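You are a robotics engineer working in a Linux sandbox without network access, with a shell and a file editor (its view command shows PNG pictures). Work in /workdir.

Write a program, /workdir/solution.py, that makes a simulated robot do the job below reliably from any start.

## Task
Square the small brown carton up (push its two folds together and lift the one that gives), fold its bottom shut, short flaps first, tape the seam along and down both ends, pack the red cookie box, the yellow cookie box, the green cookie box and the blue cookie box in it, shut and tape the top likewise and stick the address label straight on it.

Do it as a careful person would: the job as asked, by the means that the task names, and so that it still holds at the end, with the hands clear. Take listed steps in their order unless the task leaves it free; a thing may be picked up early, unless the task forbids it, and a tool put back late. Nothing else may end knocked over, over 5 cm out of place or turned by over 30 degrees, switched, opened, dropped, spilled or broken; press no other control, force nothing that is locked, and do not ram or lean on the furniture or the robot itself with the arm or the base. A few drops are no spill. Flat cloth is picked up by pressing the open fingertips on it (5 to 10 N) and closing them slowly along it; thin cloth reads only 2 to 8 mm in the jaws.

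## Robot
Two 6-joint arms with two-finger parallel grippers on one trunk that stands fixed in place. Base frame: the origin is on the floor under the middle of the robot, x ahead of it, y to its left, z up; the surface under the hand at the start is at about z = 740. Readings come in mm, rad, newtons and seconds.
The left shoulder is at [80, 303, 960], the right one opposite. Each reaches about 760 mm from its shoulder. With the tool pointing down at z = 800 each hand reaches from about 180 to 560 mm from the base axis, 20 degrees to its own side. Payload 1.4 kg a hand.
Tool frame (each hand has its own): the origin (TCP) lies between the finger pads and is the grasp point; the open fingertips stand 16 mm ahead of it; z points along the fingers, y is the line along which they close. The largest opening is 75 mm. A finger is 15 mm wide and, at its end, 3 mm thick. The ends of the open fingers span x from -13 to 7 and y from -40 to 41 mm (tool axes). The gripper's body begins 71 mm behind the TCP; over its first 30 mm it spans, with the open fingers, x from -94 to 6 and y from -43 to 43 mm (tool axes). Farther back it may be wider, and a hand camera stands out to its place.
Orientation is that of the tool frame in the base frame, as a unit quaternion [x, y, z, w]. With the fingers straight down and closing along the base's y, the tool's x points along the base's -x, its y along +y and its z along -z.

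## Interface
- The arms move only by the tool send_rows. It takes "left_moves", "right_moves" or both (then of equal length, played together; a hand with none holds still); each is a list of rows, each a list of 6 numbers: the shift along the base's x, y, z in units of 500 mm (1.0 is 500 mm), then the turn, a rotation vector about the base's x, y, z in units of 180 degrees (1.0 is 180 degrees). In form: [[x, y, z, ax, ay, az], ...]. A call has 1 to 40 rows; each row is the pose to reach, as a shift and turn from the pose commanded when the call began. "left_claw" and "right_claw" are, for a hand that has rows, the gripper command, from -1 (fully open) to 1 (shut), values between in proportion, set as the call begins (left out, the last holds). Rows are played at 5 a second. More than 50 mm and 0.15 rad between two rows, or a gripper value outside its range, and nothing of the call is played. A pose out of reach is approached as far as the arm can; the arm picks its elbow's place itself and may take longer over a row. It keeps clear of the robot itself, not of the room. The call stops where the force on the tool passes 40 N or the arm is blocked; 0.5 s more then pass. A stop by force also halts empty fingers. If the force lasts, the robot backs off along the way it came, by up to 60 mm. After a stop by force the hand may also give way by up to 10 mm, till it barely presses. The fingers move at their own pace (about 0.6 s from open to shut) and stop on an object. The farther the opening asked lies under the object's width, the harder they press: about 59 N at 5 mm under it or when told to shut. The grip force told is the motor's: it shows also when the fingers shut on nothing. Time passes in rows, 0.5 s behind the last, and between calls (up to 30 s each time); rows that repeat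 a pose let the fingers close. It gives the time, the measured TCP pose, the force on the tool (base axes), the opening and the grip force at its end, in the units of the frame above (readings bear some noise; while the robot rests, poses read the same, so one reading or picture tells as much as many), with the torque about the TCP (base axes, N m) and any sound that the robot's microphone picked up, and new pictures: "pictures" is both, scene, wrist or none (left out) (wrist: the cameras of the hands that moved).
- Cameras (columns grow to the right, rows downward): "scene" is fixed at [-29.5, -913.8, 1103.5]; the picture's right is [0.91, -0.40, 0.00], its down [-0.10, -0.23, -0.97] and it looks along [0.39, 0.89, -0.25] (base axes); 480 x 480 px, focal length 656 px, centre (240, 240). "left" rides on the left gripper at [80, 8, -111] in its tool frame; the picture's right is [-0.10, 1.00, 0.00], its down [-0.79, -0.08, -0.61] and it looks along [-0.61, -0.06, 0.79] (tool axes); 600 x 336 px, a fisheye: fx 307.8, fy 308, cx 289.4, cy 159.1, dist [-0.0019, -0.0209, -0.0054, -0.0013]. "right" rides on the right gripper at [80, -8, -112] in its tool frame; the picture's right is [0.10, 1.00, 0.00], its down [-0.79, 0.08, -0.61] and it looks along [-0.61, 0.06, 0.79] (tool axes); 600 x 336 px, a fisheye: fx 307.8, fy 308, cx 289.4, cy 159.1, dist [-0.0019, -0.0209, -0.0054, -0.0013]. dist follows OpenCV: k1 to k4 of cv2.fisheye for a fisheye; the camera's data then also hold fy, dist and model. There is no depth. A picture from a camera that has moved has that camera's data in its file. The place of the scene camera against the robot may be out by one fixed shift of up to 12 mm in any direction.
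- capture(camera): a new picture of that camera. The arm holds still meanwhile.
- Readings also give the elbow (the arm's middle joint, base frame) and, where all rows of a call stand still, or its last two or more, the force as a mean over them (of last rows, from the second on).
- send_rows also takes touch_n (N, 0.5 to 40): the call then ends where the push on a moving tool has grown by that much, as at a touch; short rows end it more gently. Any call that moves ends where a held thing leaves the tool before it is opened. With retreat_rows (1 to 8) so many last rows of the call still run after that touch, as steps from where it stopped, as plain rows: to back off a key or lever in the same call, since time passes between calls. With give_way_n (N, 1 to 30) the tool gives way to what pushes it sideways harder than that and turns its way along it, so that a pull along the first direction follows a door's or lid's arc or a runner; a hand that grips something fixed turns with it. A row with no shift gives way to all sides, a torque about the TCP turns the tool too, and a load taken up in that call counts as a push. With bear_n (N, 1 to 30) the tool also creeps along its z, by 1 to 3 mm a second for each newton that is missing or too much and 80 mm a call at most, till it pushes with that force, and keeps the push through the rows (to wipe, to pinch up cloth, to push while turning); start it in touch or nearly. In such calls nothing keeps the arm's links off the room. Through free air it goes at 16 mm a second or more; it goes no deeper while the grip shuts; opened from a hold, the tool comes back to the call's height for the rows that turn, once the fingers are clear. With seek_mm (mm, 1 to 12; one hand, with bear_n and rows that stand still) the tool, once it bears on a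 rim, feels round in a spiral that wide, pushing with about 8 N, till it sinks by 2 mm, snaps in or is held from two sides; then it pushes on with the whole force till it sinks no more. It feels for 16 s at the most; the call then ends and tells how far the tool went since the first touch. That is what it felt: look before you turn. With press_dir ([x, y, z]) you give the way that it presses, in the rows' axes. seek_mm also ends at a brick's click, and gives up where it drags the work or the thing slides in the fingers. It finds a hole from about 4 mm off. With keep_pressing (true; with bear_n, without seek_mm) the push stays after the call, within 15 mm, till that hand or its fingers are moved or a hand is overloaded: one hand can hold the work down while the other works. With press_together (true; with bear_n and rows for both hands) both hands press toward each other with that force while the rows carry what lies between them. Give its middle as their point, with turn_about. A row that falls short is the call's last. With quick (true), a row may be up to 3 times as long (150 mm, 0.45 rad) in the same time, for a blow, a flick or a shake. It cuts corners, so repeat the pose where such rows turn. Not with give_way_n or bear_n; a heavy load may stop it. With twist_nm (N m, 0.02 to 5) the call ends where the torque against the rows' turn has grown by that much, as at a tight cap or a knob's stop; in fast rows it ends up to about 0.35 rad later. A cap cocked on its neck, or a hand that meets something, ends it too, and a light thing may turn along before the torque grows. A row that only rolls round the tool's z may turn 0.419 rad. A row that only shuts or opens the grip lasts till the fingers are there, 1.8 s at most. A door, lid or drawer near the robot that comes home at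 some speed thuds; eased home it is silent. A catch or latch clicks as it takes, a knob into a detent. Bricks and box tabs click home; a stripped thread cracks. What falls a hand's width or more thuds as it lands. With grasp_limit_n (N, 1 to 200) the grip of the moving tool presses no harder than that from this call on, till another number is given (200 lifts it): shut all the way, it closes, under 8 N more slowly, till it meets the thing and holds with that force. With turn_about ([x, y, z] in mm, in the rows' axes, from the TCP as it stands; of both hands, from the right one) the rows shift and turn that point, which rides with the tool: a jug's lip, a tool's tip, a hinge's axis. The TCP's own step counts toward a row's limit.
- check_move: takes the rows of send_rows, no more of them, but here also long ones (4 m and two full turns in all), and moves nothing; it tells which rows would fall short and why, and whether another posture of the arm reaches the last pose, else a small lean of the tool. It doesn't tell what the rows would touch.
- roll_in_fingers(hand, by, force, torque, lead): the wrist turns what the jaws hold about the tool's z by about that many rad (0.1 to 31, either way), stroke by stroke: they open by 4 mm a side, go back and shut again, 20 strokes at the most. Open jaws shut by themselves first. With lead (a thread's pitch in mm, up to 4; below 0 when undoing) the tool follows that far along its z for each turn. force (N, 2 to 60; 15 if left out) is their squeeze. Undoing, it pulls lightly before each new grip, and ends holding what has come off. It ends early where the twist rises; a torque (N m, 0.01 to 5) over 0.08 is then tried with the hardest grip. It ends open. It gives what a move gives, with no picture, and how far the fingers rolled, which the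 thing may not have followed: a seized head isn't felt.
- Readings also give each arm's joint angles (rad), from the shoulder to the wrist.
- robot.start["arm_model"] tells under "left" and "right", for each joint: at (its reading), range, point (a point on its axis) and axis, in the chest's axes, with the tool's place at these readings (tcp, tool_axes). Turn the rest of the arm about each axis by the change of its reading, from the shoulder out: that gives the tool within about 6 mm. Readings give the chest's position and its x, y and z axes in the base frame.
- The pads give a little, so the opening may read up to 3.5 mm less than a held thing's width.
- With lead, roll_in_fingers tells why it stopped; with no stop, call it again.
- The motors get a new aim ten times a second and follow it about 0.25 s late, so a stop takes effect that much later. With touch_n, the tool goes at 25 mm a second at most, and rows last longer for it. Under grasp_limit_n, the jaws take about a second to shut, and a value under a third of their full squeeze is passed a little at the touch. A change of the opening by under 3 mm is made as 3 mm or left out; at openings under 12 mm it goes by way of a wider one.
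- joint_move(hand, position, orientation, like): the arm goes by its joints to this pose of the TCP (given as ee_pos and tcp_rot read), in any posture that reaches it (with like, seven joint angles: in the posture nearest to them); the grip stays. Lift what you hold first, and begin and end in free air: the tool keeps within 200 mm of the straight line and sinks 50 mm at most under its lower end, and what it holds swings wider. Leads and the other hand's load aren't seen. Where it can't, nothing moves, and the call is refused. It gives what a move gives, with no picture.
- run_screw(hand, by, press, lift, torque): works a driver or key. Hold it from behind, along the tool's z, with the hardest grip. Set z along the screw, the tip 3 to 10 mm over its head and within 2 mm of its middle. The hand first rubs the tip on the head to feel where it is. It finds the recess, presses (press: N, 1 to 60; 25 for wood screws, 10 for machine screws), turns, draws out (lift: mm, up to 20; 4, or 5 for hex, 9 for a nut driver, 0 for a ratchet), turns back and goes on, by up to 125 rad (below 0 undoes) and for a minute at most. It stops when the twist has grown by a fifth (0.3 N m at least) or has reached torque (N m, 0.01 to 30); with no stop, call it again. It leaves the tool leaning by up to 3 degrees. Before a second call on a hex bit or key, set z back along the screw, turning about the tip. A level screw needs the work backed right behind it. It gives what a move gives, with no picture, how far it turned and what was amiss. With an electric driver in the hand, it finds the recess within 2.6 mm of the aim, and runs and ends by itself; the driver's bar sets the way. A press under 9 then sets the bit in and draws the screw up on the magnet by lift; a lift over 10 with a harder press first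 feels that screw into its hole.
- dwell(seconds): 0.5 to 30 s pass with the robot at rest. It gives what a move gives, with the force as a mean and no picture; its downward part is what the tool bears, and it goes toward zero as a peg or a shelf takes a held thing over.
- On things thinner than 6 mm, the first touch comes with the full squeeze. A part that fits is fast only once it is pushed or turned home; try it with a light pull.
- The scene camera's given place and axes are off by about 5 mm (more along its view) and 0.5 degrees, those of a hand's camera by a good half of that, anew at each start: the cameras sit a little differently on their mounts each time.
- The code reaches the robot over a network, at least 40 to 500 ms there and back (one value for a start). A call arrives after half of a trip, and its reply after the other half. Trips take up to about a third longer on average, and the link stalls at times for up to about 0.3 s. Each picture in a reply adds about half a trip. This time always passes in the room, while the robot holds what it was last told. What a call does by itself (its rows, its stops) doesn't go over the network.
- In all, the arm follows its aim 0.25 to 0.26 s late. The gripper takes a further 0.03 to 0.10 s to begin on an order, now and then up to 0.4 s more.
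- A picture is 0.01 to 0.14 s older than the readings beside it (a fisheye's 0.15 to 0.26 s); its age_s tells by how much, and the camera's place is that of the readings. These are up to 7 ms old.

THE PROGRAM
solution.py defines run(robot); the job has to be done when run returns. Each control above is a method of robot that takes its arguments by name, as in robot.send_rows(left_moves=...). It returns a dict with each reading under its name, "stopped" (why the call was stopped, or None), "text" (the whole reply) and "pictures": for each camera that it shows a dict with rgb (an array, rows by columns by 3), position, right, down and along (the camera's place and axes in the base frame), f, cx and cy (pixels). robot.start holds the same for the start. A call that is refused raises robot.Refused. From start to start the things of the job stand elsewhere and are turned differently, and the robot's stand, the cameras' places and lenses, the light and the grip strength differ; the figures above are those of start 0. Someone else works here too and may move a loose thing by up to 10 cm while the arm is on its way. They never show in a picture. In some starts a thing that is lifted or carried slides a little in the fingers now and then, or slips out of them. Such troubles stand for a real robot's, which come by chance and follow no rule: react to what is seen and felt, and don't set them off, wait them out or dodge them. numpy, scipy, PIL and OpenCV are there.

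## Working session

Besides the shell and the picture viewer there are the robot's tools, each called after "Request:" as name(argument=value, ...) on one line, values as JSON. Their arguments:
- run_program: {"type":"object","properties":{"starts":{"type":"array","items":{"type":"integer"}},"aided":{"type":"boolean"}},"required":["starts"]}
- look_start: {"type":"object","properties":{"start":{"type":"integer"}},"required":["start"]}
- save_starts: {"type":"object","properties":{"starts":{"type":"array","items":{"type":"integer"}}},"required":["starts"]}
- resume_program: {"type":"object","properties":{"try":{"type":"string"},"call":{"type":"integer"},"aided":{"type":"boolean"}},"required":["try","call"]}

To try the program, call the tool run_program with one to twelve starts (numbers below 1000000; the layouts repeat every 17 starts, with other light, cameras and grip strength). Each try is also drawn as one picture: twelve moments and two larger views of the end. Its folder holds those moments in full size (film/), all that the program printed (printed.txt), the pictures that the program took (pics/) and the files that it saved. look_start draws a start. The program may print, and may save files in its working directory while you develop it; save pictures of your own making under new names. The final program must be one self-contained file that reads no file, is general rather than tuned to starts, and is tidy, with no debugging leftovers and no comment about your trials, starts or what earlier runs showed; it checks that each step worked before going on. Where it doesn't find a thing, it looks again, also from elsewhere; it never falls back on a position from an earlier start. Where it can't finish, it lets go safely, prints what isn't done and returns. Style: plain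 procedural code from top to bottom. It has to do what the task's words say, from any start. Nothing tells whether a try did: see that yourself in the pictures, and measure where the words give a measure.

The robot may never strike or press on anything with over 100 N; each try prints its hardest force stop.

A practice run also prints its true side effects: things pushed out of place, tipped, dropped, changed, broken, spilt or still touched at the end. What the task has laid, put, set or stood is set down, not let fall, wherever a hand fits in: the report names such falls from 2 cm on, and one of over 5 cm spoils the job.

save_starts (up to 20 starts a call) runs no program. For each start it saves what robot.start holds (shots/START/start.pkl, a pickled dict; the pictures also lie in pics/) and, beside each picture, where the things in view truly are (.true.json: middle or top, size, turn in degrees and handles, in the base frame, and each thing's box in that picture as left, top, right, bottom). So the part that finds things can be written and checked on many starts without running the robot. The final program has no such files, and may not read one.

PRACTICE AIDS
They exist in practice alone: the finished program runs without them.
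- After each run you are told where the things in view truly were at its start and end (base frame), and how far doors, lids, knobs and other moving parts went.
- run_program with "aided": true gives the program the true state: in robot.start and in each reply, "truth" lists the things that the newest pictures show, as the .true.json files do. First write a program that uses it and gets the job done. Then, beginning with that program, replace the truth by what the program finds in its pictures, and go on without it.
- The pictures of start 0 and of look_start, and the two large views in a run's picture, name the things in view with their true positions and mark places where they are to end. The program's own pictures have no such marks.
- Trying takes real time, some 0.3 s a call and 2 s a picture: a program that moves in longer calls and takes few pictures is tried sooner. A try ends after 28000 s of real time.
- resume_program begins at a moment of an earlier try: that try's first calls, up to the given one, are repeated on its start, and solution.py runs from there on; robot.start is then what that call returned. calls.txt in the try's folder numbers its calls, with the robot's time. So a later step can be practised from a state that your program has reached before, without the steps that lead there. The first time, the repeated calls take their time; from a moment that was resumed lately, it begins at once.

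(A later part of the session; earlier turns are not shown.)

```bash
cd /workdir
cat tools/cal1.py tools/cal3.py tools/top.py; sed -n '/^def main/,$p' runs/040_start0/solution.py; sed -n '/^def main/,$p' runs/020_start2/solution.py
```

```text
import sys,pickle; sys.path.insert(0,'/workdir/src')
from kin import *
from scipy.optimize import least_squares
from scipy.ndimage import map_coordinates, gaussian_filter, gaussian_filter1d
def campose(c): 
    R=np.array([c['right'],c['down'],c['along']]).T; U,_,W=np.linalg.svd(R); return np.array(c['position'],float),U@W
def proj(c,P,p,R):
    X=(P-p)@R
    if 'dist' in c:
        r=np.hypot(X[:,0],X[:,1])+1e-9; th=np.arctan2(r,X[:,2]); k=c['dist']
        d=th*(1+k[0]*th**2+k[1]*th**4+k[2]*th**6+k[3]*th**8)
        return np.c_[c['cx']+c['f']*d*X[:,0]/r,c['cy']+c['fy']*d*X[:,1]/r]
    return np.c_[c['cx']+c['f']*X[:,0]/X[:,2],c['cy']+c['f']*X[:,1]/X[:,2]]
def flat_edges():
    E=[]
    zt=lambda u: 6+5.2*min(1,(u+100)/150)
    for s in (1,-1):
        E+=[((-95,122*s,zt(-95)),(44,122*s,zt(44)),(0,s)),((56,125*s,11.2),(245,125*s,11.2),(0,s)),((-97,55*s,6),(-97,118*s,6),(-1,0)),((247,55*s,11.2),(247,120*s,11.2),(1,0))]
    E+=[((-100,-45,6),(-100,45,6),(-1,0)),((250,-45,11.2),(250,45,11.2),(1,0))]
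    P=[];T=[];N=[]
    for a,b,n in E:
        a=V(*a);b=V(*b)
        for t in np.linspace(0,1,int(np.linalg.norm(b-a)/6)): P.append(a+(b-a)*t);T.append(unit(b-a));N.append(V(*n,0))
    return np.array(P),np.array(T),np.array(N)
def fit(c,P,T,N,tcp):
    im=c['rgb'].astype(float); br=gaussian_filter(im.sum(2),1)
    ch=gaussian_filter((im[...,0]-im[...,2]),0.7)
    p0,R0=campose(c); x=np.zeros(6)
    def pose(x): r=rm(np.radians(x[3:])); return tcp+x[:3]+r@(p0-tcp),r@R0
    for rad in (35,20,10,5,4):
        u=proj(c,P,*pose(x)); t=proj(c,P+T,*pose(x))-u; t/=np.linalg.norm(t,axis=1)[:,None]; n=np.c_[t[:,1],-t[:,0]]
        n*=np.sign(((proj(c,P+N,*pose(x))-u)*n).sum(1))[:,None]
        s=np.arange(-rad-3,rad+3.01,0.5); Q=u[:,None]+n[:,None]*s[None,:,None]
        f=map_coordinates(ch,[Q[...,1]-.5,Q[...,0]-.5],order=1,cval=np.nan); b=map_coordinates(br,[Q[...,1]-.5,Q[...,0]-.5],order=1,cval=0)
        g=np.nan_to_num(f[:,:-6]-f[:,6:]); g[(b[:,6:]<170)]=0
        k=g.argmax(1); ok=g.max(1)>15
        kk=np.clip(k,2,g.shape[1]-3); w=np.stack([g[np.arange(len(g)),kk+j] for j in range(-2,3)],1); w=np.maximum(w-w.min(1,keepdims=True),1e-6)
        off=s[3:-3][kk]+0.5*(w*np.arange(-2,3)).sum(1)/w.sum(1)
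        tgt=u+n*off[:,None]
        r=least_squares(lambda x:np.r_[((proj(c,P[ok],*pose(x))-tgt[ok])*n[ok]).sum(1),x[:3]/(20 if rad<15 else 3)],x,loss='cauchy',f_scale=max(rad/6,0.5)); x=r.x
    cov=np.sqrt(np.diag(np.linalg.inv(r.jac.T@r.jac)))*0.5
    return x,np.median(np.abs(r.fun)),ok.sum(),cov,tgt[ok],proj(c,P,*pose(x))
if __name__=='__main__':
  for d in sys.argv[1:]:
    out,TT=pickle.load(open(d+'/cal.pkl','rb'))
    P,T,N=flat_edges(); Rz=rz(TT['c']['yaw']); P=P@Rz.T+V(*TT['c']['centre'][:2],740);T=T@Rz.T;N=N@Rz.T
    res=[];ims=[]
    for h,c,r in out:
        x,e,n,cov,tg,u=fit(c,P,T,N,V(*r[h+'_ee_pos']))
        Rt=Rot.from_quat(r[h+'_tcp_rot']).as_matrix()
        print(h[0],x[:3],x[3:],'tool',Rt.T@x[3:],'e%.2f n%d sd%.1f'%(e,n,cov[:3].max()),np.degrees(np.delete(r[h+'_joint angles'],2)).round())
        res.append((h,c,r,x,cov,n,e))
        im=c['rgb'].copy()
        for q in u: cv2.circle(im,(int(q[0]),int(q[1])),1,(0,255,0),-1)
        ims.append(im)
    pickle.dump(res,open(d+'/calfit.pkl','wb'))
    cv2.imwrite('/workdir/view/a.png',np.vstack([np.hstack(ims[i:i+2]) for i in (0,2,14)])[...,::-1])
from cal1 import *
np.set_printoptions(precision=2)
def measure(c,P,T,N,pose,rad):
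    if 'ch' not in c:
        im=c['rgb'].astype(float); c['br']=gaussian_filter(im.sum(2),1); c['ch']=gaussian_filter((im[...,0]-im[...,2]),0.7)
    u=proj(c,P,*pose); t=proj(c,P+T,*pose)-u; t/=np.linalg.norm(t,axis=1)[:,None]; n=np.c_[t[:,1],-t[:,0]]
    n*=np.sign(((proj(c,P+N,*pose)-u)*n).sum(1))[:,None]
    s=np.arange(-rad-3,rad+3.01,0.5); Q=u[:,None]+n[:,None]*s[None,:,None]
    f=map_coordinates(c['ch'],[Q[...,1]-.5,Q[...,0]-.5],order=1,cval=np.nan); b=map_coordinates(c['br'],[Q[...,1]-.5,Q[...,0]-.5],order=1,cval=0)
    g=np.nan_to_num(f[:,:-6]-f[:,6:]); g[(b[:,6:]<200)]=0
    k=g.argmax(1); ok=g.max(1)>15
    kk=np.clip(k,2,g.shape[1]-3); w=np.stack([g[np.arange(len(g)),kk+j] for j in range(-2,3)],1); w=np.maximum(w-w.min(1,keepdims=True),1e-6)
    off=s[3:-3][kk]+0.5*(w*np.arange(-2,3)).sum(1)/w.sum(1)
    return ok,(u+n*off[:,None])[ok],n[ok]
RES=[]
for d in sys.argv[1:]:
  out,TT=pickle.load(open(d+'/cal.pkl','rb'))
  P,T,N=flat_edges(); Rz=rz(TT['c']['yaw']); P=P@Rz.T+V(*TT['c']['centre'][:2],740);T=T@Rz.T;N=N@Rz.T
  for h in ('right','left'):
    O=[]
    for hh,c,r in out:
        if hh!=h: continue
        pt=V(*r[h+'_ee_pos']);Rt=Rot.from_quat(r[h+'_tcp_rot']).as_matrix(); pc,Rc=campose(c)
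        q=np.delete(r[h+'_joint angles'],2)
        O.append((c,q,Rt.T@(pc-pt),Rt.T@Rc))
    mp=np.mean([o[2] for o in O],0); mR=Rot.from_matrix([o[3] for o in O]).mean().as_matrix()
    def pose(o,x):
        p,R,_,_=chain(h,o[1]+np.radians(x[:6]))
        return p+x[12:15]+R@(mp+x[6:9]),R@rm(np.radians(x[9:12]))@mR
    sd=np.r_[[1]*3,[3]*3,[2]*3,[.3]*3,[15]*3]; x=np.zeros(15)
    for rad in (35,20,10,5,4):
        M=[measure(o[0],P,T,N,pose(o,x),rad) for o in O]
        def f(x): return np.concatenate([((proj(o[0],P[m[0]],*pose(o,x))-m[1])*m[2]).sum(1) for o,m in zip(O,M)]+[x/sd*2])
        r=least_squares(f,x,loss='soft_l1',f_scale=max(rad/6,0.5),x_scale=sd,max_nfev=15); x=r.x
    print(d[-7:],h[0],'med %.2f'%np.median(np.abs(r.fun)),x[:6],'cam',x[6:12],'base',x[12:]); RES.append((d,h,x))
pickle.dump(RES,open('/tmp/cal3.pkl','wb'))
from cal1 import *
import glob
ims=[]
for s in (2,7,8,9,10,12,13,15,16):
    out,T=pickle.load(open(f'/workdir/runs/020_start{s}/cal.pkl','rb'))
    k=0.42; Y,X=np.meshgrid(np.arange(750,-650,-1/k),np.arange(900,-100,-1/k)); P=np.c_[X.ravel(),Y.ravel(),np.full(X.size,740)]
    L=[]
    for h,c,r in out:
        p,R=campose(c); u=proj(c,P,p,R).reshape(*X.shape,2).astype(np.float32)
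        im=cv2.remap(c['rgb'],u[...,0],u[...,1],cv2.INTER_LINEAR).astype(float)
        bad=(u[...,0]<25)|(u[...,0]>570)|(u[...,1]<0)|(u[...,1]>330)|((np.abs(u[...,0]-295)<175)&(u[...,1]>115)&((np.abs(u[...,0]-295)>60)|(u[...,1]>240)))
        im[bad]=np.nan; L.append(im)
    im=np.nan_to_num(np.nanmedian(L,0)).astype(np.uint8)
    for x in range(100,801,100):
        for y in range(-500,701,100): cv2.circle(im,(int((750-y)*k),int((900-x)*k)),2 if y==0 else 1,(255,0,0) if x!=400 else (0,0,255),-1)
    cv2.putText(im,str(s),(5,25),0,0.8,(0,255,0),2); ims.append(im)
    print(s,*['%s %s %s|'%(n[-7:],T[n]['centre'][:2],T[n]['yaw']) for n in ('c','carton leaflet','red tape gun','label feeder') if n in T])
cv2.imwrite('/workdir/view/a.png',np.vstack([np.hstack(ims[i:i+3]) for i in (0,3,6)])[...,::-1])
def main():
    c=V(*S['T']['c']['centre']); a=S['T']['c']['yaw']
    u=rz(a)@V(1,0,0); M=c+75*u
    rng=np.random.default_rng(1)
    park={'left':(V(250,450,980),ori(30,10)),'right':(V(250,-450,980),ori(-30,10))}
    out=[]
    go(left=park['left'])
    for h in ('right','left'):
        n=0; g=1 if h=='right' else -1
        while n<16:
            R=ori(g*rng.uniform(-90,150),rng.uniform(-40,60),rng.uniform(-50,50))
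            d=R@unit(V(-0.45,rng.uniform(-.3,.3),0.9)); cam=M+rng.normal(0,15,3)*V(1,1,0)-d*rng.uniform(240,400)
            p=cam-R@V(80,-8*g,-111)
            if margin(h,p,R)<6 or p[2]<830 or p[0]>500 or cam[2]<900 or d[2]>-.55: continue
            W=jway(h,p,R,10)
            if any((x+handpts()@r.T)[:,2].min()<800 or (x+handpts()@r.T)[:,0].min()<130 or shelf(x,r)<20 or ik(h,x,r)[1]<-.6 for x,r in W): continue
            r=path(**{h:W},hold=3,step=45,astep=0.145,pictures='wrist'); n+=1
            out.append((h,r['pictures'][h],S['last']))
        jgo(**{h:park[h]})
    pickle.dump((out,S['T']),open('cal.pkl','wb'))
def main():
    out=[]
    for p,y,pi in (((240,170,960),-25,0),((260,260,960),20,8),((190,380,950),65,0),((290,210,930),-75,10)):
        p=V(*p); r=jgo(left=(p,ori(y,pi)),right=(p*V(1,-1,1),ori(-y,pi)),hold=2,pictures='wrist')
        for h in ('left','right'): out.append((h,r['pictures'][h],S['last']))
    pickle.dump((out,S['T']),open('cal.pkl','wb'))
    jgo(left=(V(300,330,1100),ori(30,95)),right=(V(300,-330,1100),ori(-30,95)))
```

```bash
cd /workdir && python3 - <<'E'
from PIL import Image,ImageDraw
import glob
A=Image.new('RGB',(1680,840))
for i in range(17):
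    f=glob.glob(f'shots/{i}/pics/*scene.png')[0]; im=Image.open(f).convert('RGB').resize((280,280),Image.LANCZOS); ImageDraw.Draw(im).text((3,3),str(i),fill=(0,255,0)); A.paste(im,(280*(i%6),280*(i//6)))
A.save('view/a.png')
E
```

```text
(no output)
```

View /workdir/view/a.png

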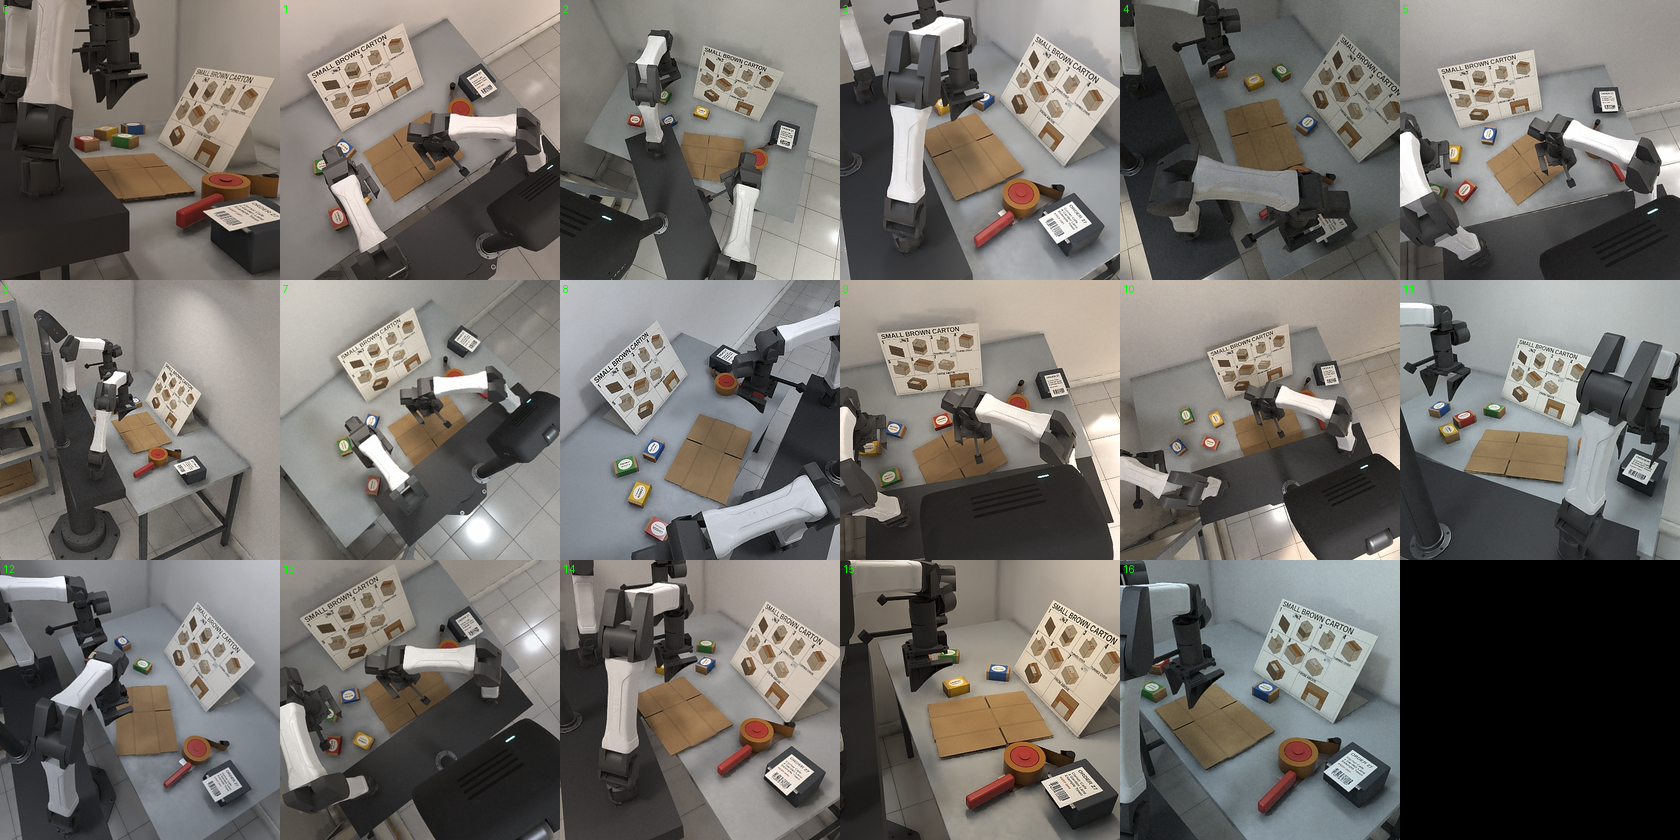

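```bash
cd /workdir && ls && ls src tools
```

```text
pics
runs
shots
solution.py
src
start0
tools
view
src:
kin.py
lib0.py
lib1.py
p1.py

tools:
b.py
cal1.py
cal2.py
cal3.py
camfit.py
e.py
gunview.py
held.py
iks.py
iks2.py
lay.py
mont.py
sq.py
top.py
tr.py
v.py
z.py
```

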